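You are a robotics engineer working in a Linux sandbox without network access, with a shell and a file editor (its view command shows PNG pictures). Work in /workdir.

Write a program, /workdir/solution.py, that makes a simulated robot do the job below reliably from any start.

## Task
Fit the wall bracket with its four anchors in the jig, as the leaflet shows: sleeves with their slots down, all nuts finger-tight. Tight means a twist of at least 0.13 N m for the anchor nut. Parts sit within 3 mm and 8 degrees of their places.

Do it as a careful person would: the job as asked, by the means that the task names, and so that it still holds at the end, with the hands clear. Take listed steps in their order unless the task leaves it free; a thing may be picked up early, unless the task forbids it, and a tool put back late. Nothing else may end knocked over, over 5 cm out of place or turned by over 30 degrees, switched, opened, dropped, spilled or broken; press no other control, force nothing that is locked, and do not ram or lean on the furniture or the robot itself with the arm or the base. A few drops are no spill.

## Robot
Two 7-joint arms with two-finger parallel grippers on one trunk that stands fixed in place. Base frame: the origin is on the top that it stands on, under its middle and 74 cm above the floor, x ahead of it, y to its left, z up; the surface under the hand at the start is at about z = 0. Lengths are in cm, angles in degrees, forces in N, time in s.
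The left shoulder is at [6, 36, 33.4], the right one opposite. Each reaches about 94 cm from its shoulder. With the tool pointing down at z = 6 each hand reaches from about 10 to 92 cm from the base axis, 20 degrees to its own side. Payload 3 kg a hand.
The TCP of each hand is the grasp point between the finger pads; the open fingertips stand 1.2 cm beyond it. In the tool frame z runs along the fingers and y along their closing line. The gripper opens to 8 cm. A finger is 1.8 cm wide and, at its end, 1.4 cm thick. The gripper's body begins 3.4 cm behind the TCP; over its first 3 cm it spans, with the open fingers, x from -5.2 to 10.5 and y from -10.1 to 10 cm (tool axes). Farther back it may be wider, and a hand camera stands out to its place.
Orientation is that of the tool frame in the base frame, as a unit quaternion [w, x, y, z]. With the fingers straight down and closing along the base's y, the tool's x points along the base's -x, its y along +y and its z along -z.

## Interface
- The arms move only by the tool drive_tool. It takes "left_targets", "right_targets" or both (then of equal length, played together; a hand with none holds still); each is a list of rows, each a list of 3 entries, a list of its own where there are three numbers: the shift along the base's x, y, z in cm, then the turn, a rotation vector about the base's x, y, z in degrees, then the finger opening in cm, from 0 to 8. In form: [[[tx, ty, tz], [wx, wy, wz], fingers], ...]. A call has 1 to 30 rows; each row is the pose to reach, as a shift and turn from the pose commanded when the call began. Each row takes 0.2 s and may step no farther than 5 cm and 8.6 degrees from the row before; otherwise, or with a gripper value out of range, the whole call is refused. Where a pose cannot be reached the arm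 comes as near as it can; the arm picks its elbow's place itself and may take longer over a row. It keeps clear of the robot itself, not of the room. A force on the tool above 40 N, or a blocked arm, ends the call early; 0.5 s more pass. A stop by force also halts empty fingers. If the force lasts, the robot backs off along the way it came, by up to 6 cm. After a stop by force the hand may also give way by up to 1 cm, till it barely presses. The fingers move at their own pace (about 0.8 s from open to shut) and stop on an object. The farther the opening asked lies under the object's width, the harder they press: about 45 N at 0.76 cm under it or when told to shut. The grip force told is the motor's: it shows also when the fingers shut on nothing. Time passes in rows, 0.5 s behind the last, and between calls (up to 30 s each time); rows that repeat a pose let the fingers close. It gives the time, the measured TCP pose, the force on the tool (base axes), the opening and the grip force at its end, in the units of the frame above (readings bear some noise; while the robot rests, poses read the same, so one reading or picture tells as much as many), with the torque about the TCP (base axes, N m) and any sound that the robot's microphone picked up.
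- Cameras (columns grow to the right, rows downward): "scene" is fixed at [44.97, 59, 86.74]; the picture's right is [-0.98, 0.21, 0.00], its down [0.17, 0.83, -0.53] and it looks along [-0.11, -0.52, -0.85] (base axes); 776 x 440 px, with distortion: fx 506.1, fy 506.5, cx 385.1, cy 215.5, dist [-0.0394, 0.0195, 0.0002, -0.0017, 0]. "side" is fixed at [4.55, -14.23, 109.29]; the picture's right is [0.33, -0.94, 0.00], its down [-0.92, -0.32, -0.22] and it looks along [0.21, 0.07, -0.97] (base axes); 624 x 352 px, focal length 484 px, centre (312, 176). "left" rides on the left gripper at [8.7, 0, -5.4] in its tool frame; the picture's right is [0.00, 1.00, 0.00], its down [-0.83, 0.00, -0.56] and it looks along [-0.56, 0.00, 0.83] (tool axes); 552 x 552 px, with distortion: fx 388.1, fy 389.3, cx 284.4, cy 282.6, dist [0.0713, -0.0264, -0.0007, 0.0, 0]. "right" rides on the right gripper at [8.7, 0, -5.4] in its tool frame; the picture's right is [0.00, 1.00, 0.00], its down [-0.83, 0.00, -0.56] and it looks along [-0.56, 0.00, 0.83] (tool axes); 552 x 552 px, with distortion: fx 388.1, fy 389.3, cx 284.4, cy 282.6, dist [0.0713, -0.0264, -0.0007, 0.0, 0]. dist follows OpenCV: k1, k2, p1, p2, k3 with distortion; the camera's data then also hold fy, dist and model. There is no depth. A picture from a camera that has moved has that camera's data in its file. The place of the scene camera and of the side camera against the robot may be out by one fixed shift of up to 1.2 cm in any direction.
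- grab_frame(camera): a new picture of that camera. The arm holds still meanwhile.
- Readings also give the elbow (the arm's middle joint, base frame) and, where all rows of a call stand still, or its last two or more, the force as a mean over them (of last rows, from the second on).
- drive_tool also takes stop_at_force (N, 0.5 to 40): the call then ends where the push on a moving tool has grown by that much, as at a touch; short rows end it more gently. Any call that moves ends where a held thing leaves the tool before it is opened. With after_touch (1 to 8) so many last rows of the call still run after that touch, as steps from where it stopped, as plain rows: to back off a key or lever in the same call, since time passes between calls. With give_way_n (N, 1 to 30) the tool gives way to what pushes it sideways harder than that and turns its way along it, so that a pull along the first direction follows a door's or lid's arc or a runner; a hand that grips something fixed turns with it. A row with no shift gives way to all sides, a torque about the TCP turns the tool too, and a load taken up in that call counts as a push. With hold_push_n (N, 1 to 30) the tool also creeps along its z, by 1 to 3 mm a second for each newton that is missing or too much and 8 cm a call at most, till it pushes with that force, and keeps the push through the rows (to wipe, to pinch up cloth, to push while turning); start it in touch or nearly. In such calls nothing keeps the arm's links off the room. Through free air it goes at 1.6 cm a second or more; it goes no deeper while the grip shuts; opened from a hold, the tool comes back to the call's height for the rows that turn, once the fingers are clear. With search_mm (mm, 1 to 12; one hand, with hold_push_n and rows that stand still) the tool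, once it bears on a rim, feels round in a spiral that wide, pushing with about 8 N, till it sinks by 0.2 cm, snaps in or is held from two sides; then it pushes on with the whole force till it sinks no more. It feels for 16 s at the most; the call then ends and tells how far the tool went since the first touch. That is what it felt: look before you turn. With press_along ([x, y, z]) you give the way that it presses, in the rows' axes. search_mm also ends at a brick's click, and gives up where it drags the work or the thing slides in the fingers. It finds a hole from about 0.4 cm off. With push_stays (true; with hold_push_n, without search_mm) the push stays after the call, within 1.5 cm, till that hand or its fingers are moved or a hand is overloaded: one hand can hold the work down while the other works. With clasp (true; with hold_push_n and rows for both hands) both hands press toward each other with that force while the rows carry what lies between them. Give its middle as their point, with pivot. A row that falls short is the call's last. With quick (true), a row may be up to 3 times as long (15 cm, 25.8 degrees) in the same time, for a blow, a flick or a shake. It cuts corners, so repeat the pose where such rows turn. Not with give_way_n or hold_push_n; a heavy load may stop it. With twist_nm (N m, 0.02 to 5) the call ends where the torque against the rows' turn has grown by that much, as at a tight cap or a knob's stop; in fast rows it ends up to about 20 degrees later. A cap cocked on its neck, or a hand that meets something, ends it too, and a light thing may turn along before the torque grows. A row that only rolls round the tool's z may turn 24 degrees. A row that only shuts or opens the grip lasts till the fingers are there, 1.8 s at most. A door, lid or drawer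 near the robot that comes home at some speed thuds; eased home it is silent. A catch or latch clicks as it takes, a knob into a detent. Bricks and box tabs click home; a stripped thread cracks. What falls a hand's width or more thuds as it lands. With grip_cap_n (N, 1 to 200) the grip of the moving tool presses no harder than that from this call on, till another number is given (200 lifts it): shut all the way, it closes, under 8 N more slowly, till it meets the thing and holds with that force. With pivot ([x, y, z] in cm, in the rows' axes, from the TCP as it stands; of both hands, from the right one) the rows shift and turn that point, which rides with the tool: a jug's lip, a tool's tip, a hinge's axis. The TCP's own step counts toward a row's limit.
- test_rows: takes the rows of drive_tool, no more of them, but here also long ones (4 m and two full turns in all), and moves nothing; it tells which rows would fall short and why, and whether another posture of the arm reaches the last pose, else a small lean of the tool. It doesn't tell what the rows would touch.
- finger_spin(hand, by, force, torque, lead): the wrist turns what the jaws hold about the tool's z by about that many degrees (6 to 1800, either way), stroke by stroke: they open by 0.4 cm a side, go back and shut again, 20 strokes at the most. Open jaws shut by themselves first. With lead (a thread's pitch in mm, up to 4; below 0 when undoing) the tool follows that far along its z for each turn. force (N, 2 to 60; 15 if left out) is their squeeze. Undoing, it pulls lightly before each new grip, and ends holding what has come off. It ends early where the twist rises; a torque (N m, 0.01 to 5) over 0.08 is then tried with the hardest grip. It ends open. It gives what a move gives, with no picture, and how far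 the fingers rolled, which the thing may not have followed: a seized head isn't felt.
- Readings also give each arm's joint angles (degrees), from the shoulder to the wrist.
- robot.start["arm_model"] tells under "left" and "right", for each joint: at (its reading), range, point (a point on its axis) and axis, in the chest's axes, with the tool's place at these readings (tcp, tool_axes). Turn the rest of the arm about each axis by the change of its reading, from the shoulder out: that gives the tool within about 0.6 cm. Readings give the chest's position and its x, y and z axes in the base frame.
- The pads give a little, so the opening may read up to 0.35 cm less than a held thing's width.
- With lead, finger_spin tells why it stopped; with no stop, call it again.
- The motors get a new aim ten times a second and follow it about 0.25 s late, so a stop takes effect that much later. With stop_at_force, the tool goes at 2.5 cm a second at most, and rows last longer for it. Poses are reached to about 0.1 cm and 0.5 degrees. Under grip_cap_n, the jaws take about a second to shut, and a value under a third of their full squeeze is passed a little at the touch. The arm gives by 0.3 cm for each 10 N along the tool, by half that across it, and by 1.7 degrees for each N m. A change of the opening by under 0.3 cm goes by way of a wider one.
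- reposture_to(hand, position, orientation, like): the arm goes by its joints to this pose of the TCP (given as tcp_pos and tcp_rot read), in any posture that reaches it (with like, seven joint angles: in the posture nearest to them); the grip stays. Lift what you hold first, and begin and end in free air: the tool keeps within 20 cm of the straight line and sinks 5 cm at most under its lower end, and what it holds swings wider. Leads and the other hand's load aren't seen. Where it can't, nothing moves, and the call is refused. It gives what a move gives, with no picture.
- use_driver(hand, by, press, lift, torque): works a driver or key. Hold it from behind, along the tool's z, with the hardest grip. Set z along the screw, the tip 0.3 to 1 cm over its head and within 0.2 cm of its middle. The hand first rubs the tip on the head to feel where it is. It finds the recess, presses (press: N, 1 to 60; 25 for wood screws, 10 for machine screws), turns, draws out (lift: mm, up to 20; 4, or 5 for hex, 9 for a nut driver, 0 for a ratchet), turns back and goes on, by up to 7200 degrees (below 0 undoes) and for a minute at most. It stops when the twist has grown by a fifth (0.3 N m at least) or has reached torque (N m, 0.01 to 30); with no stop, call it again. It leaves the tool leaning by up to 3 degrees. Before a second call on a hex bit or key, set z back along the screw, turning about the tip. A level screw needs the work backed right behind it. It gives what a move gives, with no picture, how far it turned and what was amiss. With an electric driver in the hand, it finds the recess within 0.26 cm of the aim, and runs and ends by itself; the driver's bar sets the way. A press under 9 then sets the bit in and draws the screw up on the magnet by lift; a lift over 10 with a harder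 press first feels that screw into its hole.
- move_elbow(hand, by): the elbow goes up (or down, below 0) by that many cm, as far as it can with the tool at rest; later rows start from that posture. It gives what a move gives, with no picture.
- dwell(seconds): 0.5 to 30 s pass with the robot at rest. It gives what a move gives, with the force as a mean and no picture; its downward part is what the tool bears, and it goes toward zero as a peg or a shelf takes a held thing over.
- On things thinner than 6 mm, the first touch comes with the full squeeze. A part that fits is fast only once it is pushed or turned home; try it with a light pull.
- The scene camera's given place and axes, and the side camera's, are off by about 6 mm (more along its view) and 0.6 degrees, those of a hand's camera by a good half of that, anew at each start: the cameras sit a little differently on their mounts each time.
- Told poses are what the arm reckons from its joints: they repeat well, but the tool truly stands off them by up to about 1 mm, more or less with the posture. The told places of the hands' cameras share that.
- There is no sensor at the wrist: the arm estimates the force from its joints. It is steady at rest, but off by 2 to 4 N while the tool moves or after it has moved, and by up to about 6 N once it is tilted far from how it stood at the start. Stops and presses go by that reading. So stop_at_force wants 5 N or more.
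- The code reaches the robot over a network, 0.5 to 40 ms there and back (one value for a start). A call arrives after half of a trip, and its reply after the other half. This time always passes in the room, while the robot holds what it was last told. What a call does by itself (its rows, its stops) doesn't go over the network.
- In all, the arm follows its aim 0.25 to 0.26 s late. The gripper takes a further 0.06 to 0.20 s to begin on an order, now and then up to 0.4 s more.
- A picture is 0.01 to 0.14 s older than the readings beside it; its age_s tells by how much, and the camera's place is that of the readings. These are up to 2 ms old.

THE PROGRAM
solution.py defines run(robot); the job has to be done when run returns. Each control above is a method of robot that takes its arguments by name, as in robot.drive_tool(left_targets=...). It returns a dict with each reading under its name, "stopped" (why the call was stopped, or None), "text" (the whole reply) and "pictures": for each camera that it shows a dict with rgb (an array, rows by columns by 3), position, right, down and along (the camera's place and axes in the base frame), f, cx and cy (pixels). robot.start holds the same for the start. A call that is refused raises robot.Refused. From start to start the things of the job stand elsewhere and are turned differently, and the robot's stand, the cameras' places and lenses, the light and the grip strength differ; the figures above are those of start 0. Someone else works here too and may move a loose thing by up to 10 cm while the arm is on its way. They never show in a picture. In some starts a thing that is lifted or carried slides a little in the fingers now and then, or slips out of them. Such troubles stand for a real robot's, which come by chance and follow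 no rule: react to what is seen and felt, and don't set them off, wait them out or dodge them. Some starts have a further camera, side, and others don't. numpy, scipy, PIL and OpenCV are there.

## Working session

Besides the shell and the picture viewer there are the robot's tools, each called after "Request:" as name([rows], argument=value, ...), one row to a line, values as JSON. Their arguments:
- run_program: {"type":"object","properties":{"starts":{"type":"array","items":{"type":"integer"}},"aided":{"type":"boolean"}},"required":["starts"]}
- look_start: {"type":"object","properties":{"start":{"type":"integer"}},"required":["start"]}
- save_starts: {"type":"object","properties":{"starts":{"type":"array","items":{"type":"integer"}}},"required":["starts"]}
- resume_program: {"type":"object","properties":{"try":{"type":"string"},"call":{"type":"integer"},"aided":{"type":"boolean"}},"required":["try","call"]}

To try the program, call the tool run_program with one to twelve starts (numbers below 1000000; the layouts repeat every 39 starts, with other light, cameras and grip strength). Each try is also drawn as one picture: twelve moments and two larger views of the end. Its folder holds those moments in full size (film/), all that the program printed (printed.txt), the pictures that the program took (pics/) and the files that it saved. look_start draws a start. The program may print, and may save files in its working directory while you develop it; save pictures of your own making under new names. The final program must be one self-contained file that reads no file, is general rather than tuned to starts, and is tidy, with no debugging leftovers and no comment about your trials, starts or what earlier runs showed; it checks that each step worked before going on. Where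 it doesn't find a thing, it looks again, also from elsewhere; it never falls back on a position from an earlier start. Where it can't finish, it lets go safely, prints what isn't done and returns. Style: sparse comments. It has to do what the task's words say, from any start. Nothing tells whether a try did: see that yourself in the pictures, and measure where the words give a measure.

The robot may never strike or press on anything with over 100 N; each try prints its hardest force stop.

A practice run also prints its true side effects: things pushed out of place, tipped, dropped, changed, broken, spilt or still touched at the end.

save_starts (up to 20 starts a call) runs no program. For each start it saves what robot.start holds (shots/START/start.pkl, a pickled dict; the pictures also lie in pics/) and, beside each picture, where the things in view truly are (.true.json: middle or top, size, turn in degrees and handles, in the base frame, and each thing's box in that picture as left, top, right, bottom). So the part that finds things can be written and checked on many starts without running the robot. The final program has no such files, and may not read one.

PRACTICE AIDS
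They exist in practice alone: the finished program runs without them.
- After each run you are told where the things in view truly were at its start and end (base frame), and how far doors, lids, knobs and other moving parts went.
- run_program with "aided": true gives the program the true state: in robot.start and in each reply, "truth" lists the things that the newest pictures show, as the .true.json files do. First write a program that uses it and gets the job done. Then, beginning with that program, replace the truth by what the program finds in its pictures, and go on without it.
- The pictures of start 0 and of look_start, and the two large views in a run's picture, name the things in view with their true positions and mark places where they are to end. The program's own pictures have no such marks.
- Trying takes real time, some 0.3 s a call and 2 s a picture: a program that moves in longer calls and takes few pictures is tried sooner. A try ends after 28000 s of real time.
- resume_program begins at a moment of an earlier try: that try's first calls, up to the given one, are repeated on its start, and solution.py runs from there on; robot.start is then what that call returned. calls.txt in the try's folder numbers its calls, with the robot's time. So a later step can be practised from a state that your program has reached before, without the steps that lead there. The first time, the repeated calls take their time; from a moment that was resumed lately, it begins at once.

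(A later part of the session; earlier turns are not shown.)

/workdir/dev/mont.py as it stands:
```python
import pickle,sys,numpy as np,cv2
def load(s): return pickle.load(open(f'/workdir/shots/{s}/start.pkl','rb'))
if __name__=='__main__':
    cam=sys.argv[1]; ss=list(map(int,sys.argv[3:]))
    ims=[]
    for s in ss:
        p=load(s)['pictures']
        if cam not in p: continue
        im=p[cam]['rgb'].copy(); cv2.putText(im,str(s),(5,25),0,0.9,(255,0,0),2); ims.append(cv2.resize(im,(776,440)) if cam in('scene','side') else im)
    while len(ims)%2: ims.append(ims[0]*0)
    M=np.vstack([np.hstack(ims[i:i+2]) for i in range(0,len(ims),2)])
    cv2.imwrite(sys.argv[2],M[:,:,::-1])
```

View /tmp/m1.png

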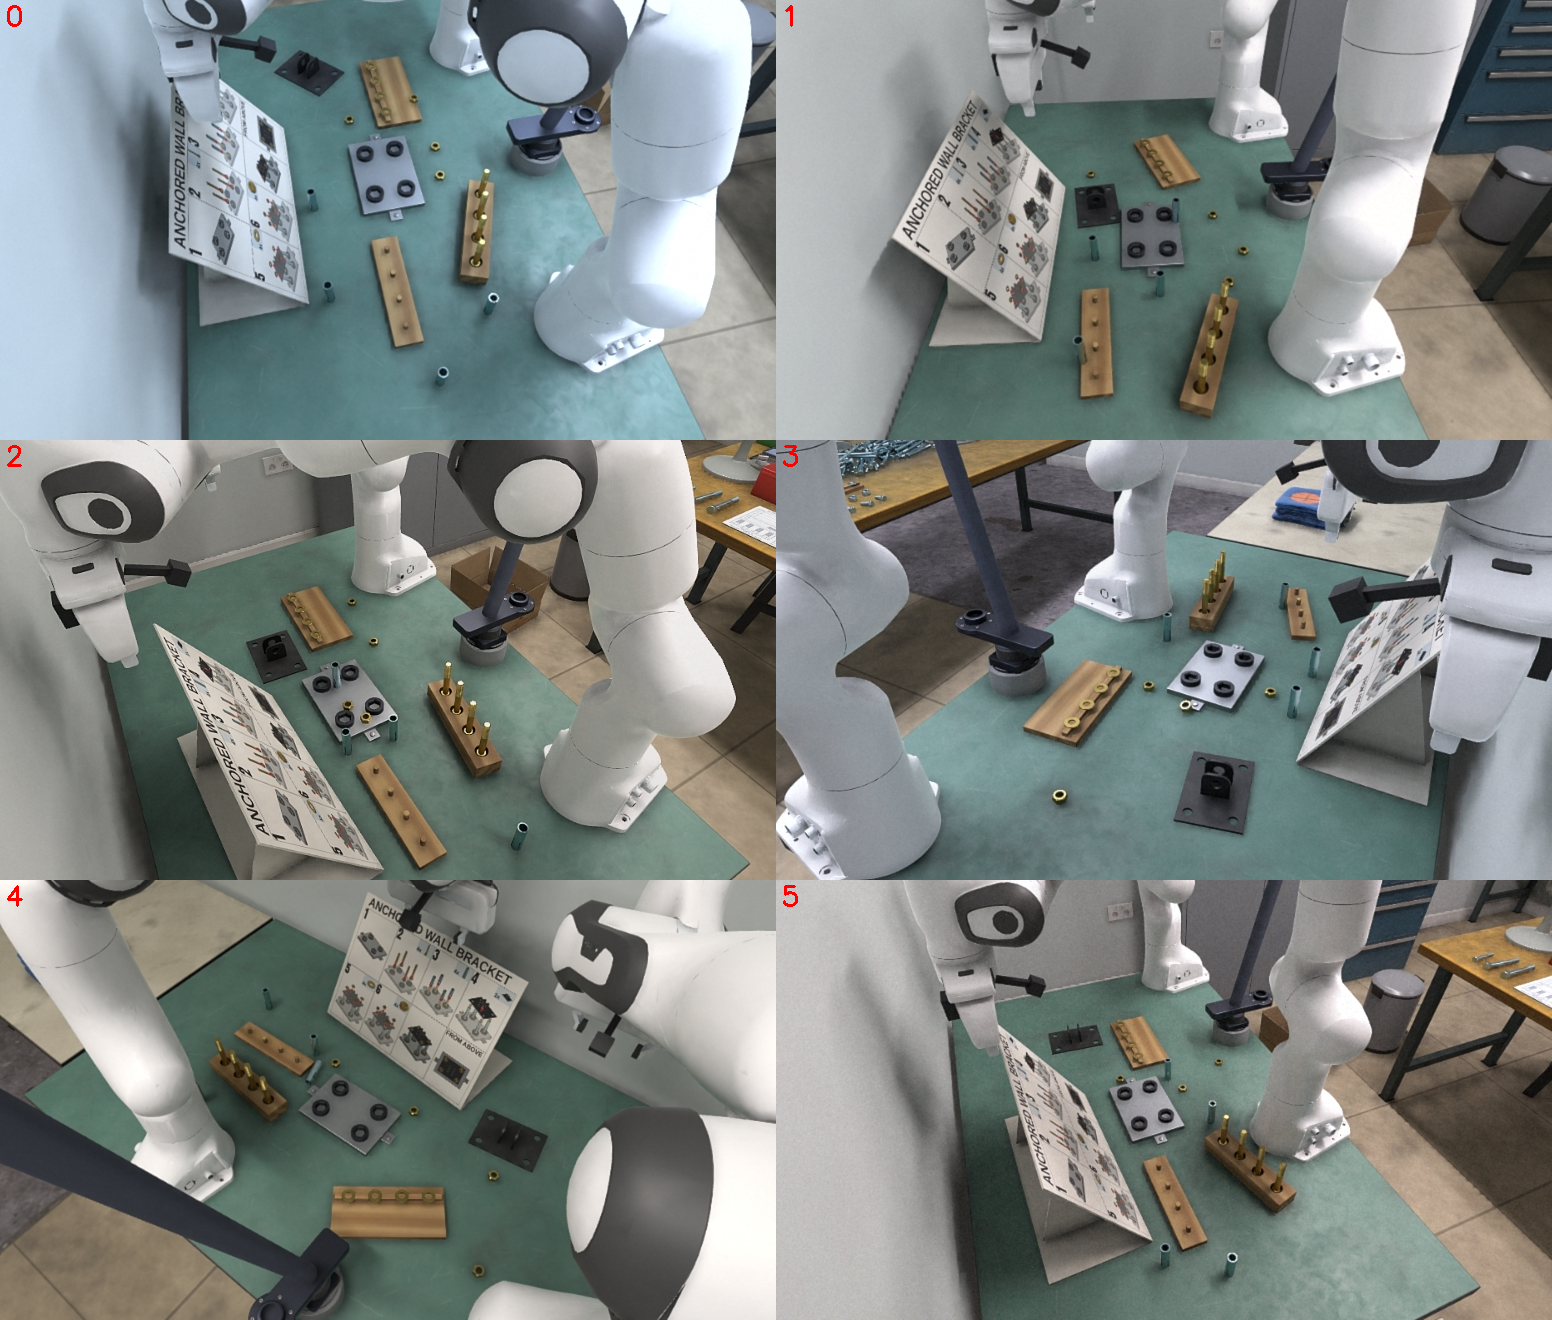

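View /tmp/m2.png

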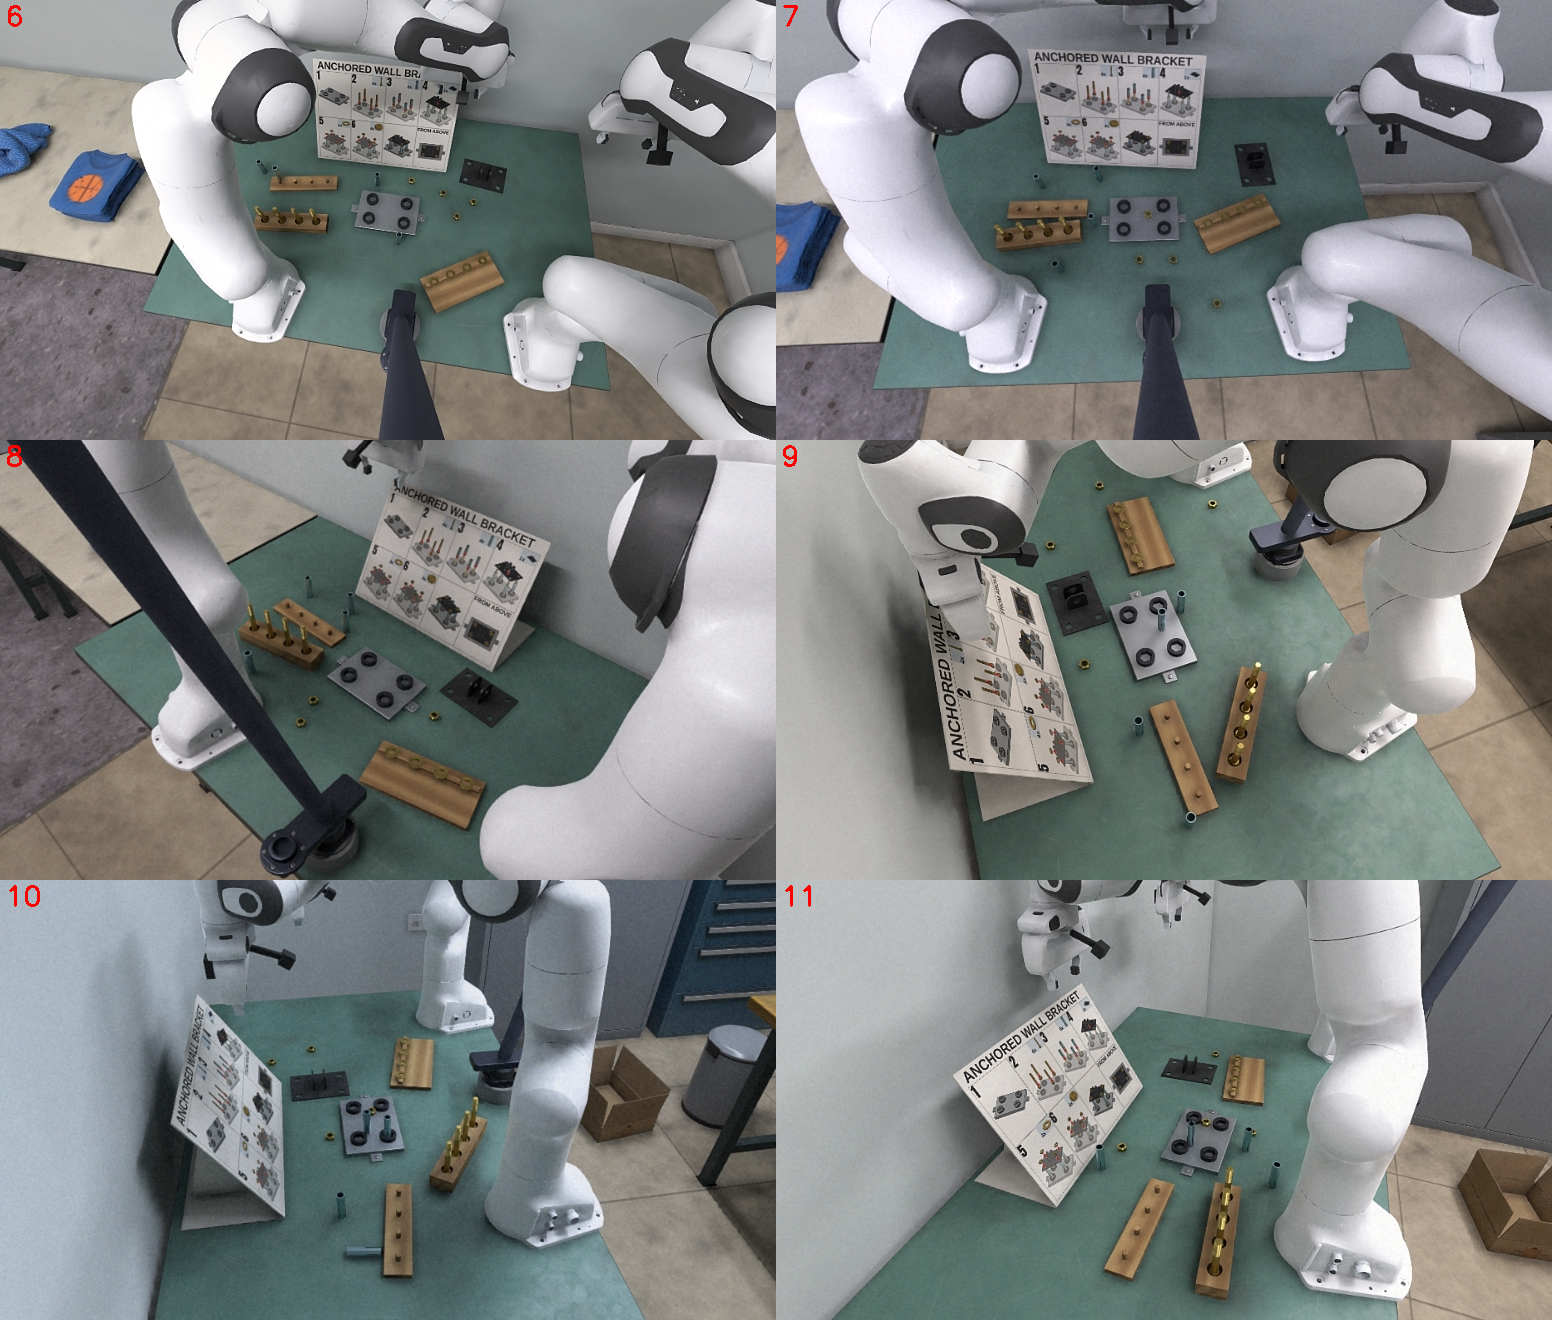

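```bash
cd /workdir; cat > dev/truth.py <<'EOF'
import json,glob,numpy as np
def truth(s):
    out=[]
    for f in glob.glob(f'/workdir/shots/{s}/pics/*.true.json'):
        for t in json.load(open(f))['things']:
            if not any(o['name']==t['name'] and o['centre']==t['centre'] for o in out): out.append(t)
    return out
if __name__=='__main__':
  keys=set()
  for s in range(40):
    T=truth(s)
    print('==',s)
    for n in sorted(set(t['name'] for t in T)):
        L=[t for t in T if t['name']==n]
        for t in L: keys|=set(t)
        print('  ',n[-6:],len(L),' '.join(f"({t['centre'][0]:.0f},{t['centre'][1]:.0f},{t['centre'][2]:.1f}|{t['yaw']:.0f}"+(f" T{t['tilt']}" if t['tilt'] else '')+')' for t in (L if n not in('anchor bolt','anchor washer') else [L[0],L[-1]])))
  print(keys)
EOF
python3 dev/truth.py
```

```text
== 0
   r bolt 4 (20,22,5.9|-107) (15,8,5.9|-78)
   or nut 3 (21,-20,1.7|46) (20,-7,0.5|48) (37,-18,0.5|-33)
   washer 4 (28,-18,2.1|-89) (29,-32,2.1|-89)
   sleeve 4 (48,3,3.0|60) (32,41,3.0|-63) (20,31,3.0|-80) (47,23,3.0|69)
   racket 1 (43,-36,2.3|-47)
== 1
   r bolt 4 (26,44,5.9|-107) (21,30,5.9|-78)
   or nut 3 (18,22,0.5|147) (13,14,0.5|64) (46,-14,0.5|-77)
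   washer 4 (27,-11,2.1|-72) (32,-25,2.1|-72)
   sleeve 4 (45,37,4.2|142) (44,13,3.0|141) (26,5,4.2|-67) (31,23,3.0|-148)
   racket 1 (44,-3,2.3|97)
== 2
   r bolt 4 (18,23,5.9|-96) (16,8,5.9|-67)
   or nut 3 (20,-14,0.5|-160) (32,5,1.7|-3) (33,0,1.7|168)
   washer 4 (30,-21,2.1|-92) (30,-36,2.1|-92)
   sleeve 4 (29,10,3.0|-85) (23,38,3.0|61) (32,-6,4.2|-48) (38,9,3.0|-51)
   racket 1 (40,-22,2.3|-94)
== 3
   r bolt 4 (20,49,5.9|-78) (22,34,5.9|-49)
   or nut 3 (31,6,0.8|165 T18) (23,-20,0.5|-166) (22,9,0.5|-77)
   washer 4 (16,8,2.1|-86) (17,-7,2.1|-86)
   sleeve 4 (48,26,3.0|11) (18,25,3.0|-108) (35,49,3.0|-57) (48,13,3.0|118)
   racket 1 (43,-8,2.3|-77)
== 4
   r bolt 4 (25,48,5.9|-93) (23,33,5.9|-64)
   or nut 3 (41,29,0.5|24) (19,-21,0.5|164) (37,-14,0.5|-42)
   washer 4 (17,6,2.1|-54) (25,-6,2.1|-54)
   sleeve 4 (45,54,3.0|91) (36,31,0.8|-73 T90) (16,46,3.0|138) (40,35,3.0|41)
   racket 1 (47,-12,2.3|97)
== 5
   r bolt 4 (17,50,5.9|-70) (21,36,5.9|-41)
   or nut 3 (21,15,0.5|-110) (52,4,0.5|136) (34,6,0.5|-104 T180)
   washer 4 (28,1,2.1|-90) (28,-14,2.1|-90)
   sleeve 4 (32,60,3.0|-53) (42,55,3.0|102) (23,10,3.0|68) (19,27,3.0|-58)
   racket 1 (41,-15,2.3|175)
== 6
   r bolt 4 (23,43,5.9|-80) (25,28,5.9|-51)
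   or nut 3 (34,-13,0.5|83) (41,-8,0.5|-75) (40,-17,0.5|-114)
   washer 4 (13,-8,2.1|-59) (21,-20,2.1|-59)
   sleeve 4 (42,13,3.0|155) (40,50,3.0|-72) (38,43,4.2|-143) (23,4,3.0|-101)
   racket 1 (50,-20,2.3|82)
== 7
   r bolt 4 (22,37,5.9|-80) (24,22,5.9|-51)
   or nut 3 (28,2,1.7|26) (16,4,0.5|-113) (4,-14,0.5|-8)
   washer 4 (25,-14,2.1|-69) (30,-28,2.1|-69)
   sleeve 4 (38,31,3.0|-151) (14,24,3.0|27) (26,16,3.0|116) (40,15,3.0|177)
   racket 1 (43,-29,2.3|-177)
== 8
   r bolt 4 (24,49,5.9|-75) (27,34,5.9|-46)
   or nut 3 (16,-22,0.5|-104) (33,3,0.5|-10) (14,22,0.5|172)
   washer 4 (20,3,2.1|-76) (24,-11,2.1|-76)
   sleeve 4 (40,35,3.0|146) (45,38,3.0|27) (43,51,3.0|-40) (16,41,3.0|146)
   racket 1 (44,-1,2.3|-93)
== 9
   r bolt 4 (28,38,5.9|-122) (19,26,5.9|-93)
   or nut 3 (47,10,0.5|27) (7,-21,0.5|-1) (46,-21,0.5|85)
   washer 4 (29,-10,2.1|-93) (28,-25,2.1|-93)
   sleeve 4 (41,27,3.0|119) (24,4,3.0|25) (30,8,4.2|154) (39,45,3.0|-34)
   racket 1 (44,-5,2.3|-89)
== 10
   r bolt 4 (19,26,5.9|-121) (10,14,5.9|-92)
   or nut 3 (44,-24,0.5|156) (31,5,1.7|-41) (54,-20,0.5|81)
   washer 4 (22,-7,2.1|-104) (19,-22,2.1|-104)
   sleeve 4 (37,42,0.8|82 T90) (29,13,4.2|171) (41,32,3.0|-124) (33,11,4.2|0)
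   racket 1 (42,-8,2.3|-178)
== 11
   r bolt 4 (21,49,5.9|-80) (23,34,5.9|-51)
   or nut 3 (22,12,0.5|-58) (47,27,0.5|-88) (38,-19,0.5|-28)
   washer 4 (29,-1,2.1|-82) (31,-16,2.1|-82)
   sleeve 4 (15,26,3.0|-68) (34,21,4.2|-133) (49,33,3.0|-70) (22,18,3.0|-147)
   racket 1 (43,-8,2.3|-176)
== 12
   r bolt 4 (12,21,5.9|-78) (14,6,5.9|-49)
   or nut 3 (24,-18,0.5|-54) (33,-18,0.5|-79) (28,-11,1.7|-126)
   washer 4 (26,-30,2.1|-88) (27,-45,2.1|-88)
   sleeve 4 (33,31,3.0|-8) (34,8,3.0|82) (16,-0,3.0|-69) (40,-9,3.0|-150)
   racket 1 (36,-35,2.3|-94)
== 13
   r bolt 4 (24,37,5.9|-115) (16,24,5.9|-86)
   or nut 3 (28,-35,0.5|33) (39,-7,0.5|138) (19,9,0.5|42)
   washer 4 (33,-9,2.1|-92) (33,-24,2.1|-92)
   sleeve 4 (38,18,3.0|-18) (24,12,3.0|161) (41,8,3.0|-148) (40,28,3.0|32)
   racket 1 (47,-24,2.3|121)
== 14
   r bolt 4 (25,53,5.9|-78) (27,38,5.9|-49)
   or nut 3 (25,26,1.0|85 T90) (15,16,0.5|-39) (21,17,0.5|-56)
   washer 4 (21,-2,2.1|-79) (23,-17,2.1|-79)
   sleeve 4 (17,47,3.0|60) (22,29,3.0|173) (18,56,3.0|169) (40,18,3.0|-116)
   racket 1 (41,-3,2.3|-156)
== 15
   r bolt 4 (28,48,5.9|-94) (26,34,5.9|-65)
   or nut 3 (17,6,0.5|-83) (26,22,1.7|-153) (34,21,1.7|40)
   washer 4 (29,-1,2.1|-88) (30,-16,2.1|-88)
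   sleeve 4 (18,52,3.0|-72) (15,43,3.0|64) (42,55,3.0|-112) (27,60,3.0|-32)
   racket 1 (42,-7,2.3|-167)
== 16
   r bolt 4 (19,48,5.9|-69) (24,33,5.9|-40)
   or nut 3 (17,14,0.5|-102) (29,-19,0.5|93) (32,21,1.7|121)
   washer 4 (16,6,2.1|-78) (20,-9,2.1|-78)
   sleeve 4 (42,42,3.0|-82) (23,24,3.0|-163) (24,17,3.0|154) (20,23,3.0|26)
   racket 1 (41,3,2.3|-3)
== 17
   r bolt 4 (24,40,5.9|-102) (20,26,5.9|-73)
   or nut 3 (17,13,0.5|116) (40,6,0.5|110) (14,1,0.5|-150)
   washer 4 (29,-10,2.1|-90) (29,-25,2.1|-90)
   sleeve 4 (44,13,3.0|10) (30,50,3.0|39) (24,12,3.0|-43) (36,-6,3.0|-18)
   racket 1 (39,-21,2.3|-101)
== 18
   r bolt 4 (20,46,5.9|-66) (25,32,5.9|-37)
   or nut 3 (19,11,0.5|151) (35,16,1.7|105) (29,20,1.7|-109)
   washer 4 (31,-4,2.1|-88) (32,-19,2.1|-88)
   sleeve 4 (43,26,3.0|138) (43,52,3.0|-152) (19,53,3.0|-94) (37,11,4.2|-68)
   racket 1 (43,-3,2.3|84)
== 19
   r bolt 4 (20,21,5.9|-118) (12,8,5.9|-89)
   or nut 3 (33,-15,1.7|148) (22,-10,0.5|123) (17,-13,0.5|-153)
   washer 4 (23,-32,2.1|-86) (24,-47,2.1|-86)
   sleeve 4 (32,-7,4.2|56) (26,0,3.0|-127) (20,-4,3.0|6) (17,-4,3.0|45)
   racket 1 (42,-43,2.3|-65)
== 20
   r bolt 4 (23,38,5.9|-113) (17,25,5.9|-84)
   or nut 3 (36,-20,0.5|-3) (21,10,0.5|-132) (38,-9,0.5|121)
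   washer 4 (21,-12,2.1|-82) (23,-27,2.1|-82)
   sleeve 4 (41,40,3.0|-122) (42,22,0.8|101 T90) (30,48,3.0|133) (22,4,3.0|-65)
   racket 1 (54,-21,2.3|-27)
== 21
   r bolt 4 (20,25,5.9|-115) (12,12,5.9|-86)
   or nut 3 (48,-3,0.5|-138) (17,1,0.5|-171) (34,-1,1.7|-121)
   washer 4 (23,-16,2.1|-74) (27,-30,2.1|-74)
   sleeve 4 (28,6,4.2|-56) (31,-5,4.2|114) (41,15,3.0|26) (46,9,3.0|87)
   racket 1 (42,-34,2.3|117)
== 22
   r bolt 4 (21,48,5.9|-92) (20,33,5.9|-63)
   or nut 3 (7,20,0.5|162) (38,12,0.5|171) (28,-26,0.5|26)
   washer 4 (21,-2,2.1|-107) (16,-16,2.1|-107)
   sleeve 4 (39,55,3.0|138) (28,58,3.0|144) (42,25,3.0|88) (14,15,3.0|-4)
   racket 1 (40,-16,2.3|-143)
== 23
   r bolt 4 (27,39,5.9|-122) (18,27,5.9|-93)
   or nut 3 (15,2,0.5|-36) (39,-18,0.5|152) (18,11,0.5|145)
   washer 4 (29,-11,2.1|-90) (30,-26,2.1|-90)
   sleeve 4 (45,14,3.0|-47) (42,7,3.0|-11) (27,19,3.0|41) (33,15,4.2|109)
   racket 1 (42,-6,2.3|-179)
== 24
   r bolt 4 (26,52,5.9|-82) (27,37,5.9|-53)
   or nut 3 (45,13,0.5|-35) (24,2,0.5|118) (39,2,0.5|40)
   washer 4 (31,-5,2.1|-95) (29,-20,2.1|-95)
   sleeve 4 (20,56,3.0|-98) (19,38,3.0|-35) (43,30,3.0|-112) (39,45,4.2|113)
   racket 1 (56,-12,2.3|-144)
== 25
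   r bolt 4 (29,46,5.9|-90) (27,31,5.9|-61)
   or nut 3 (41,26,0.5|-156) (45,6,0.5|86) (28,-12,0.5|152)
   washer 4 (17,8,2.1|-88) (18,-7,2.1|-88)
   sleeve 4 (21,40,3.0|-4) (43,11,3.0|-19) (21,17,3.0|-22) (35,51,3.0|-23)
   racket 1 (43,-7,2.3|-88)
== 26
   r bolt 4 (22,35,5.9|-113) (16,22,5.9|-84)
   or nut 3 (15,-19,0.5|-8) (38,10,1.7|-68) (26,11,1.7|-175)
   washer 4 (32,-10,2.1|-88) (33,-24,2.1|-88)
   sleeve 4 (21,16,3.0|-134) (29,37,0.8|-98 T90) (39,46,3.0|96) (34,16,4.2|99)
   racket 1 (44,-26,2.3|86)
== 27
   r bolt 4 (18,21,5.9|-86) (18,6,5.9|-57)
   or nut 3 (42,0,0.5|79) (24,-22,0.5|-180) (28,-45,0.5|117)
   washer 4 (35,-24,2.1|-92) (34,-38,2.1|-92)
   sleeve 4 (26,4,4.2|-83) (23,14,3.0|-16) (42,28,3.0|-20) (40,34,3.0|106)
   racket 1 (47,-32,2.3|113)
== 28
   r bolt 4 (25,51,5.9|-82) (26,36,5.9|-53)
   or nut 3 (33,-1,0.5|5) (45,22,0.5|33) (16,24,0.5|101)
   washer 4 (24,2,2.1|-114) (18,-12,2.1|-114)
   sleeve 4 (48,28,3.0|-9) (48,15,3.0|-16) (19,36,3.0|62) (18,33,3.0|33)
   racket 1 (43,-16,2.3|-88)
== 29
   r bolt 4 (23,53,5.9|-78) (25,38,5.9|-49)
   or nut 3 (50,-4,0.5|120) (8,-18,0.5|-16) (30,-23,0.5|-37)
   washer 4 (28,2,2.1|-99) (26,-13,2.1|-99)
   sleeve 4 (32,25,4.2|171) (31,38,3.0|60) (42,18,3.0|-73) (17,35,3.0|72)
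   racket 1 (42,-16,2.3|80)
== 30
   r bolt 4 (15,14,5.9|-92) (14,-1,5.9|-63)
   or nut 3 (45,-42,0.5|91) (16,-25,0.5|120) (40,-40,0.5|31)
   washer 4 (23,-32,2.1|-84) (25,-47,2.1|-84)
   sleeve 4 (34,1,3.0|-161) (30,-14,4.2|-114) (31,8,3.0|-105) (47,7,3.0|33)
   racket 1 (42,-26,2.3|4)
== 31
   r bolt 4 (21,40,5.9|-88) (20,25,5.9|-59)
   or nut 3 (44,10,0.5|-71) (12,-12,0.5|1) (30,9,1.7|150)
   washer 4 (30,-9,2.1|-86) (31,-24,2.1|-86)
   sleeve 4 (30,32,3.0|49) (22,14,3.0|-80) (46,38,3.0|-114) (15,24,3.0|132)
   racket 1 (40,-12,2.3|93)
== 32
   r bolt 4 (21,42,5.9|-70) (26,27,5.9|-41)
   or nut 3 (20,8,0.5|-53) (2,-11,0.5|-78) (35,-32,0.5|72)
   washer 4 (28,-9,2.1|-77) (31,-24,2.1|-77)
   sleeve 4 (45,41,0.8|-66 T90) (46,27,3.0|128) (23,49,3.0|57) (33,7,4.2|117)
   racket 1 (44,-17,2.3|-1)
== 33
   r bolt 4 (17,15,5.9|-101) (13,1,5.9|-72)
   or nut 3 (40,-52,0.5|115) (18,-9,0.5|-51) (22,-16,0.5|140)
   washer 4 (29,-30,2.1|-88) (29,-45,2.1|-88)
   sleeve 4 (48,3,3.0|27) (33,-8,4.2|66) (44,25,3.0|-163) (39,14,0.8|88 T90)
   racket 1 (42,-27,2.3|176)
== 34
   r bolt 4 (11,22,5.9|-77) (13,7,5.9|-48)
   or nut 3 (36,10,0.5|-170) (47,-4,0.5|-137) (32,1,1.7|114)
   washer 4 (28,-21,2.1|-89) (29,-36,2.1|-89)
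   sleeve 4 (30,38,3.0|157) (36,22,4.2|1) (42,2,3.0|-118) (23,11,3.0|-5)
   racket 1 (39,-33,2.3|85)
== 35
   r bolt 4 (25,51,5.9|-92) (24,36,5.9|-63)
   or nut 3 (21,13,0.5|162) (38,2,0.5|-110) (9,-11,0.5|91)
   washer 4 (30,-3,2.1|-89) (30,-18,2.1|-89)
   sleeve 4 (16,48,3.0|-126) (25,18,3.0|113) (32,10,4.2|-131) (42,40,3.0|-137)
   racket 1 (47,-12,2.3|49)
== 36
   r bolt 4 (13,21,5.9|-51) (21,9,5.9|-22)
   or nut 3 (30,-2,1.0|95 T90) (31,-12,1.7|-93) (19,-5,0.5|-61)
   washer 4 (24,-32,2.1|-73) (28,-46,2.1|-73)
   sleeve 4 (22,-0,3.0|104) (36,9,0.8|89 T90) (42,27,3.0|-163) (28,-20,4.2|103)
   racket 1 (42,-32,2.3|-13)
== 37
   r bolt 4 (25,30,5.9|-117) (17,18,5.9|-88)
   or nut 3 (30,0,1.7|101) (35,-32,0.5|-62) (18,-16,0.5|128)
   washer 4 (29,-20,2.1|-90) (29,-35,2.1|-90)
   sleeve 4 (28,39,3.0|-171) (39,39,0.8|-171 T90) (48,-5,3.0|-99) (27,-13,3.0|87)
   racket 1 (51,-30,2.3|164)
== 38
   r bolt 4 (28,52,5.9|-91) (26,37,5.9|-62)
   or nut 3 (17,23,0.5|88) (17,4,0.5|139) (24,-25,0.5|-153)
   washer 4 (28,2,2.1|-91) (28,-12,2.1|-91)
   sleeve 4 (20,31,3.0|88) (44,38,3.0|149) (42,12,3.0|161) (19,35,3.0|-103)
   racket 1 (41,-17,2.3|-73)
== 39
   r bolt 4 (20,22,5.9|-107) (15,8,5.9|-78)
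   or nut 3 (21,-20,1.7|46) (20,-7,0.5|48) (37,-18,0.5|-33)
   washer 4 (28,-18,2.1|-89) (29,-32,2.1|-89)
   sleeve 4 (48,3,3.0|60) (32,41,3.0|-63) (20,31,3.0|-80) (47,23,3.0|69)
   racket 1 (43,-36,2.3|-47)
{'box', 'foot_top_z', 'centre', 'size', 'name', 'tilt', 'yaw'}
```

```bash
cd /workdir; python3 dev/mont.py side /tmp/m1.png 12 13 14 15 16 17 18 19;python3 dev/mont.py scene /tmp/m2.png 20 21 22 23 24 25 26 27
```

```text
(no output)
```

View /tmp/m1.png

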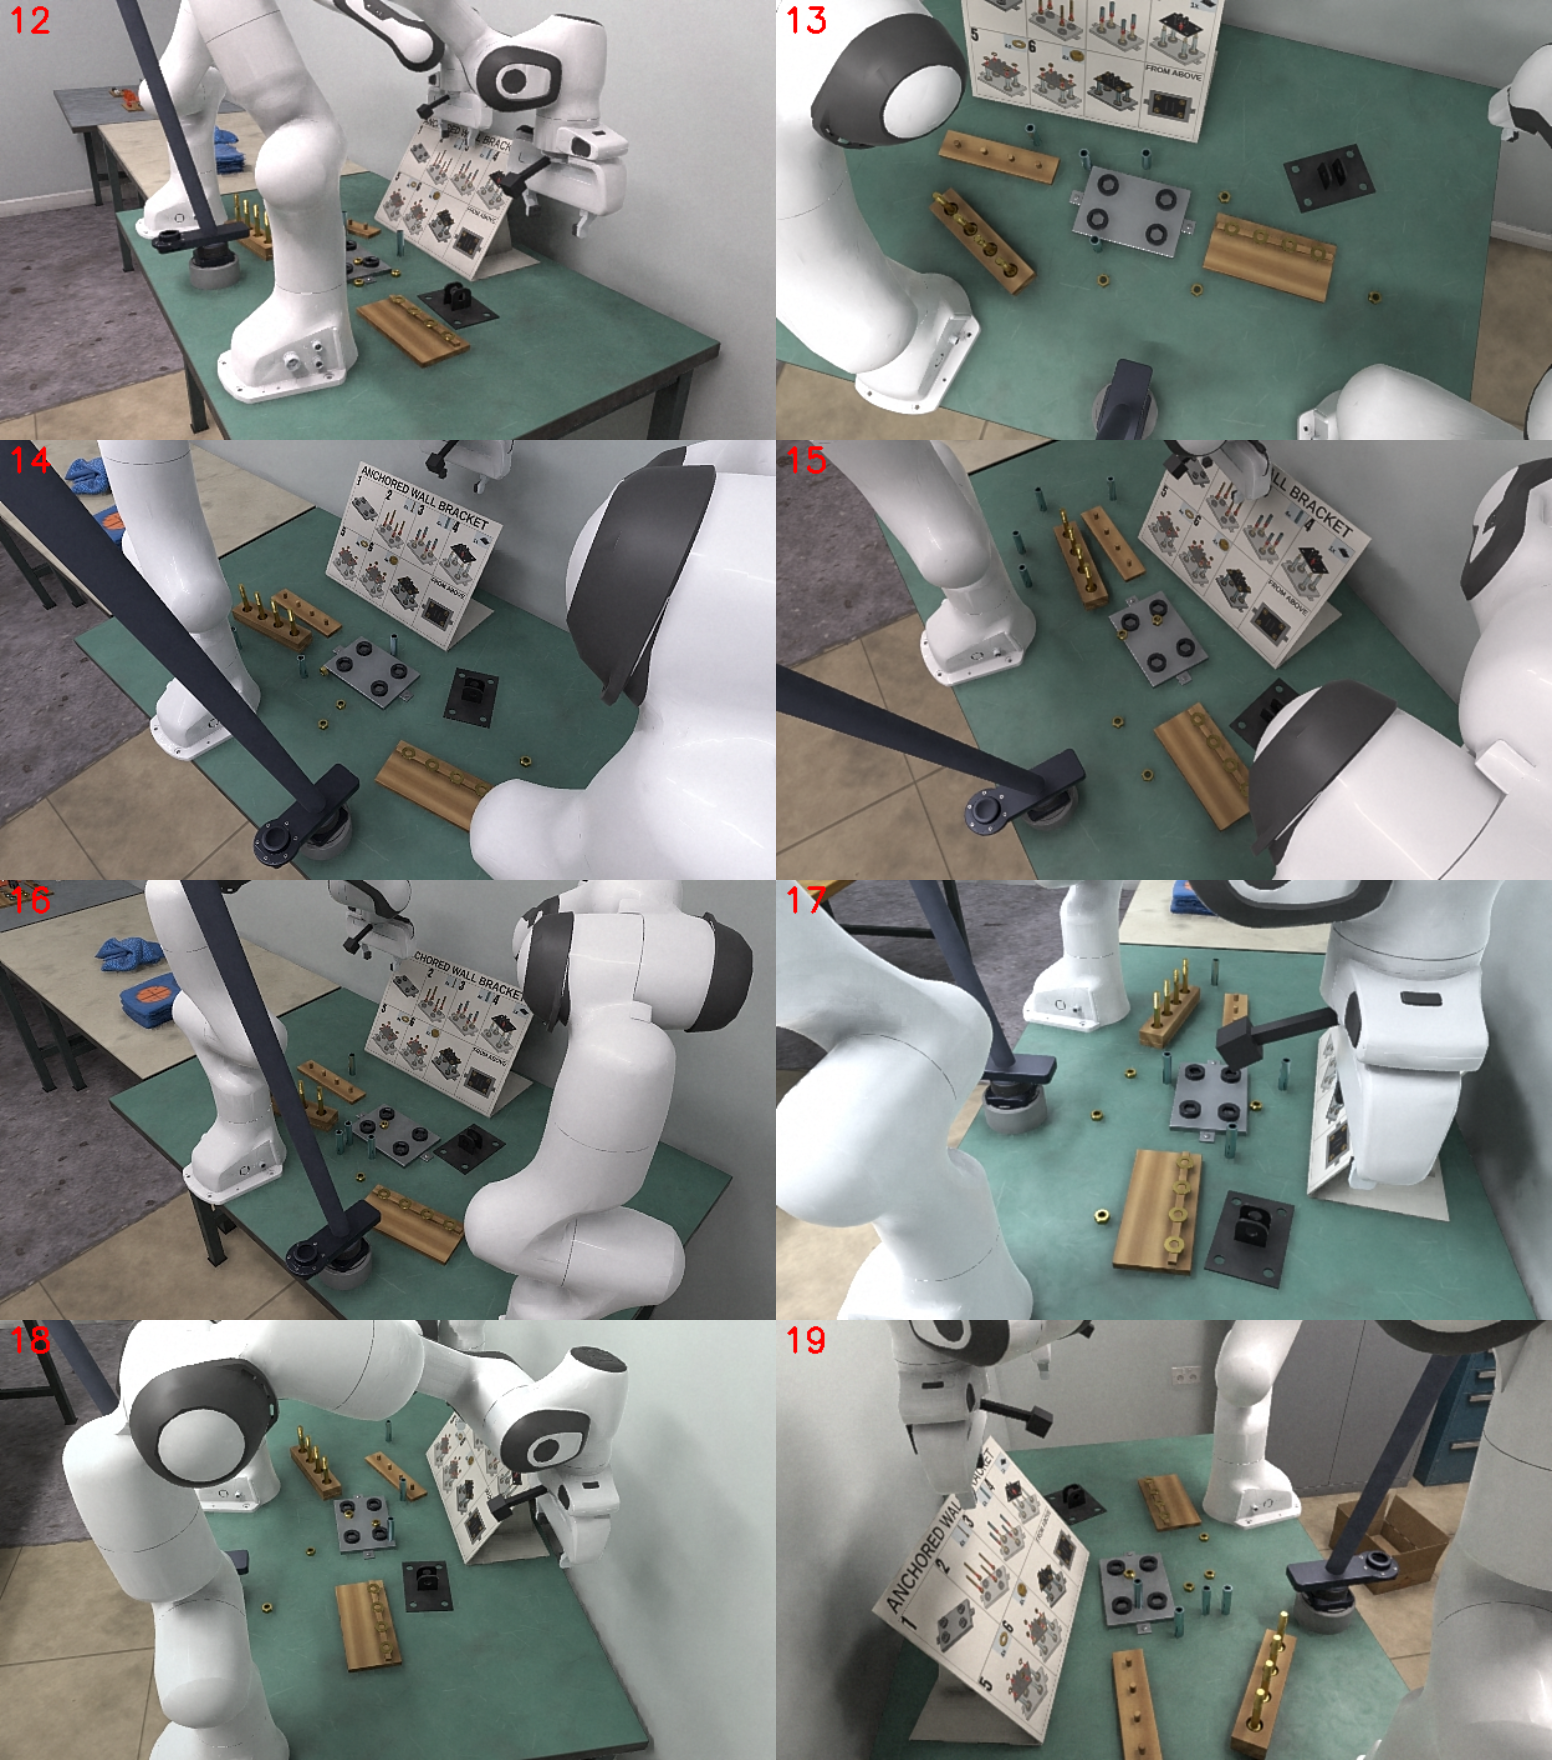

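```bash
cd /workdir; cat > dev/base0.py <<'EOF'
import time, pickle
import numpy as np
from scipy.spatial.transform import Rotation as Rot

DOWN = np.diag([-1.0, 1.0, -1.0])
def rz(d): return Rot.from_euler('z', d, degrees=True).as_matrix()
def ry(d): return Rot.from_euler('y', d, degrees=True).as_matrix()
def rx(d): return Rot.from_euler('x', d, degrees=True).as_matrix()
def ori(yaw, pitch=0, roll=0): return rz(yaw) @ ry(pitch) @ rx(roll) @ DOWN
def qmat(q): return Rot.from_quat([q[1], q[2], q[3], q[0]]).as_matrix()

class Bot:
    def __init__(s, robot):
        s.r = robot; s.last = robot.start; s.n = 0
        s.cmd = {h: list(s.pose(h)) + [s.last[h + '_finger_gap']] for h in ('left', 'right')}
    def pose(s, h): return np.array(s.last[h + '_tcp_pos'], float), qmat(s.last[h + '_tcp_rot'])
    def call(s, name, **kw):
        t = time.time(); r = getattr(s.r, name)(**kw); s.dt = time.time() - t
        if 'left_tcp_pos' in r: s.last = r
        return r
    def rows(s, h, p, R, g, step=4.0, turn=7.5, n=None):
        p0, R0, g0 = s.cmd[h]
        d = np.array(p, float) - p0; w = Rot.from_matrix(R @ R0.T).as_rotvec(degrees=True)
        n = n or max(1, int(np.ceil(max(np.linalg.norm(d) / step, np.linalg.norm(w) / turn))))
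        return [[list(d * k / n), list(w * k / n), float(g)] for k in range(1, n + 1)]
    def go(s, h, p=None, R=None, g=None, step=4.0, n=None, hold=0, quiet=False, **kw):
        p = s.cmd[h][0] if p is None else np.array(p, float); R = s.cmd[h][1] if R is None else R; g = s.cmd[h][2] if g is None else g
        rows = s.rows(h, p, R, g, step, n=n); rows += [rows[-1]] * hold
        if len(rows) > 30:
            p0, R0, _ = s.cmd[h]
            s.go(h, (p + p0) / 2, Rot.from_rotvec(Rot.from_matrix(R @ R0.T).as_rotvec() / 2).as_matrix() @ R0, g, step)
            return s.go(h, p, R, g, step, hold=hold, **kw)
        r = s.call('drive_tool', **{h + '_targets': rows}, **kw)
        pm, Rm = s.pose(h)
        e = pm - p; ea = Rot.from_matrix(Rm @ R.T).as_rotvec(degrees=True)
        if r['stopped'] or np.linalg.norm(e) > 0.5 or kw.get('hold_push_n'): s.cmd[h] = [pm, Rm, g]
        else: s.cmd[h] = [p, R, g]
        if not quiet: print(f"go {h} {np.round(p,2)} g{g} err {np.round(e,2)} {np.round(ea,2)} F {r[h+'_ft_force']} gap {r[h+'_finger_gap']} {r[h+'_grasp_force']} t {r['clock']} dt {s.dt:.1f} stop {r['stopped']}")
        return r
    def snap(s, cam, tag=''):
        r = s.call('grab_frame', camera=cam)
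        pic = dict(r['pictures'][cam]); s.n += 1
        if cam in ('left', 'right'): pic['tcp'] = s.pose(cam)
        pic['truth'] = r.get('truth'); pic['gap'] = s.last.get(cam + '_finger_gap')
        pickle.dump(pic, open(f'snap_{s.n:03d}_{cam}{tag}.pkl', 'wb'))
        print('snap', s.n, cam, tag, f'dt {s.dt:.1f}')
        return pic
    def look(s, h, target, dist, yaw=0, pitch=34.3, tag=''):
        R = ori(yaw, pitch)
        cam = np.array(target, float) - dist * (R @ np.array([-0.5636, 0, 0.826]))
        s.go(h, cam - R @ np.array([8.7, 0, -5.4]), R, hold=2)
        return s.snap(h, tag)
EOF
cat > dev/e1.py <<'EOF'
def run(robot):
    b = Bot(robot)
    print([k for k in dir(robot) if not k.startswith('_')])
    r = b.go('left', [40, 0, 32])
    print(r['text']); print(r.keys(), r['pictures'].keys())
    b.look('left', [31, -6, 1], 32, 0, 20)
    r = b.last; print(r['text']); print(r.keys())
    b.look('left', [31, -3, 1], 20, 0, 34.3)
    b.look('left', [31, -3, 1], 20, 0, 0)
    b.look('left', [31, -3, 1], 16, 0, 0)
    b.go('left', [35, 0, 25], ori(-60))
    b.look('left', [31, -3, 1], 18, -60, 0)
    b.go('left', [33, 0, 25], ori(-100))
    b.look('left', [18, 13, 5], 30, -100, 10)
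    b.go('left', [45, 25, 30], ori(0))
    b.look('left', [47.3, 22.6, 3], 17, 0, 0)
    b.go('left', [45, 25, 30], ori(0))
    b.go('right', [42, -30, 30])
    b.look('right', [43.4, -35.7, 1], 22, 0, 34.3)
    b.look('right', [43.4, -35.7, 1], 20, 0, 0)
    b.go('right', [35, -20, 25])
    b.look('right', [29, -21, 2], 17, 0, 0)
    b.look('right', [36.7, -18.2, 0.5], 15, 0, 0)
    b.go('right', g=0, hold=4); b.snap('right')
    b.go('right', [35, -10, 25], g=8)
    b.look('right', [18, 13, 5], 25, 90, 0)
    print(robot.test_rows(right_targets=[[[-10, 60, -10], [0, 0, 0], 8]]))
EOF
cat dev/base0.py dev/e1.py > solution.py
```

```text
(no output)
```

Request:
run_program(starts=[0], aided=true)

```text
start 0: the program ran to its end; ended at 42 s after 35 calls; force stops 0; side effects: none; picture: runs/003_start0/film.png
truly, at the start (base frame, cm): wall bracket middle [43.4, -35.7, 2.3], turned -47.0 degrees; anchor bolt middle [20.5, 22.4, 5.9], turned -107.0 degrees; slotted sleeve middle [47.5, 2.9, 3.0], turned 60.0 degrees; anchor washer middle [28.5, -17.6, 2.1], turned -89.0 degrees; anchor bolt middle [18.7, 17.7, 5.9], turned -90.0 degrees; slotted sleeve middle [32.0, 40.9, 3.0], turned -63.0 degrees; anchor washer middle [28.6, -22.6, 2.1], turned -89.0 degrees; anchor bolt middle [16.8, 13.1, 5.9], turned -123.0 degrees; slotted sleeve middle [20.4, 30.8, 3.0], turned -80.0 degrees; anchor washer middle [28.7, -27.6, 2.1], turned -89.0 degrees; anchor bolt middle [15.0, 8.4, 5.9], turned -78.0 degrees; slotted sleeve middle [47.3, 22.6, 3.0], turned 69.0 degrees; anchor washer middle [28.8, -32.5, 2.1], turned -89.0 degrees; anchor nut middle [21.3, -20.5, 1.7], turned 46.0 degrees; anchor nut middle [19.9, -6.8, 0.5], turned 48.0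 degrees; anchor nut middle [36.7, -18.2, 0.5], turned -33.0 degrees
truly, at the end (base frame, cm): wall bracket middle [43.4, -35.7, 2.3], turned -47.0 degrees; anchor bolt middle [20.5, 22.4, 5.9], turned -107.0 degrees; slotted sleeve middle [47.5, 2.9, 3.0], turned 60.0 degrees; anchor washer middle [28.5, -17.6, 2.1], turned -89.0 degrees; anchor bolt middle [18.7, 17.7, 5.9], turned -90.0 degrees; slotted sleeve middle [32.0, 40.9, 3.0], turned -63.0 degrees; anchor washer middle [28.6, -22.6, 2.1], turned -89.0 degrees; anchor bolt middle [16.8, 13.1, 5.9], turned -123.0 degrees; slotted sleeve middle [20.4, 30.8, 3.0], turned -80.0 degrees; anchor washer middle [28.7, -27.6, 2.1], turned -89.0 degrees; anchor bolt middle [15.0, 8.4, 5.9], turned -78.0 degrees; slotted sleeve middle [47.3, 22.6, 3.0], turned 69.0 degrees; anchor washer middle [28.8, -32.5, 2.1], turned -89.0 degrees; anchor nut middle [21.3, -20.5, 1.7], turned 46.0 degrees; anchor nut middle [19.9, -6.8, 0.5], turned 48.0 degrees; anchor nut middle [36.7, -18.2, 0.5], turned -33.0 degrees
ht  dt 1.3
{'stopped': None, 'text': 'right hand would fall short: row 1 (row 1: the arm would meet the other arm; short by 47.0 cm and 0.0 degrees; no clear posture reaches the last pose from here)', 'right hand would fall short': 'row 1 (row 1: the arm would meet the other arm; short by 47.0 cm and 0.0 degrees; no clear posture reaches the last pose from here)', 'truth': [{'name': 'wall bracket', 'centre': [43.4, -35.7, 2.3], 'size': [14.0, 9.6, 4.6], 'yaw': -47.0, 'tilt': 0, 'foot_top_z': [0.0, 4.6]}, {'name': 'anchor bolt', 'centre': [20.5, 22.4, 5.9], 'size': [1.9, 2.2, 9.4], 'yaw': -107.0, 'tilt': 0, 'foot_top_z': [1.2, 10.6]}, {'name': 'slotted sleeve', 'centre': [47.5, 2.9, 3.0], 'size': [1.6, 1.6,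 6.0], 'yaw': 60.0, 'tilt': 0, 'foot_top_z': [0.0, 6.0]}, {'name': 'anchor washer', 'centre': [28.5, -17.6, 2.1], 'size': [2.6, 2.6, 0.2], 'yaw': -89.0, 'tilt': 0, 'foot_top_z': [2.0, 2.3]}, {'name': 'anchor bolt', 'centre': [18.7, 17.7, 5.9], 'size': [1.9, 2.2, 9.4], 'yaw': -90.0, 'tilt': 0, 'foot_top_z': [1.2, 10.6]}, {'name': 'slotted sleeve', 'centre': [32.0, 40.9, 3.0], 'size': [1.6, 1.6, 6.0], 'yaw': -63.0, 'tilt': 0, 'foot_top_z': [0.0, 6.0]}, {'name': 'anchor washer', 'centre': [28.6, -22.6, 2.1], 'size': [2.6, 2.6, 0.2], 'yaw': -89.0, 'tilt': 0, 'foot_top_z': [2.0, 2.3]}, {'name': 'anchor bolt', 'centre': [16.8, 13.1, 5.9], 'size': [1.9, 2.2, 9.4], 'yaw': -123.0, 'tilt': 0, 'foot_top_z': [1.2, 10.6]}, {'name': 'slotted sleeve', 'centre': [20.4, 30.8, 3.0], 'size': [1.6, 1.6, 6.0], 'yaw': -80.0, 'tilt': 0, 'foot_top_z': [0.0, 6.0]}, {'name': 'anchor washer', 'centre': [28.7, -27.6, 2.1], 'size': [2.6, 2.6, 0.2], 'yaw': -89.0, 'tilt': 0, 'foot_top_z': [2.0, 2.3]}, {'name': 'anchor bolt', 'centre': [15.0, 8.4, 5.9], 'size': [1.9, 2.2, 9.4], 'yaw': -78.0, 'tilt': 0, 'foot_top_z': [1.2, 10.6]}, {'name': 'slotted sleeve', 'centre': [47.3, 22.6, 3.0], 'size': [1.6, 1.6, 6.0], 'yaw': 69.0, 'tilt': 0, 'foot_top_z': [0.0, 6.0]}, {'name': 'anchor washer', 'centre': [28.8, -32.5, 2.1], 'size': [2.6, 2.6, 0.2], 'yaw': -89.0, 'tilt': 0, 'foot_top_z': [2.0, 2.3]}, {'name': 'anchor nut', 'centre': [21.3, -20.5, 1.7], 'size': [1.9, 2.2, 1.0], 'yaw': 46.0, 'tilt': 0, 'foot_top_z': [1.2, 2.2]}, {'name': 'anchor nut', 'centre': [19.9, -6.8, 0.5], 'size': [1.9, 2.2, 1.0], 'yaw': 48.0, 'tilt': 0, 'foot_top_z': [0.0, 1.0]}, {'name': 'anchor nut', 'centre': [36.7, -18.2, 0.5], 'size': [1.9, 2.2, 1.0], 'yaw': -33.0, 'tilt': 0, 'foot_top_z': [0.0, 1.0]}], 'pictures': {}}
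```

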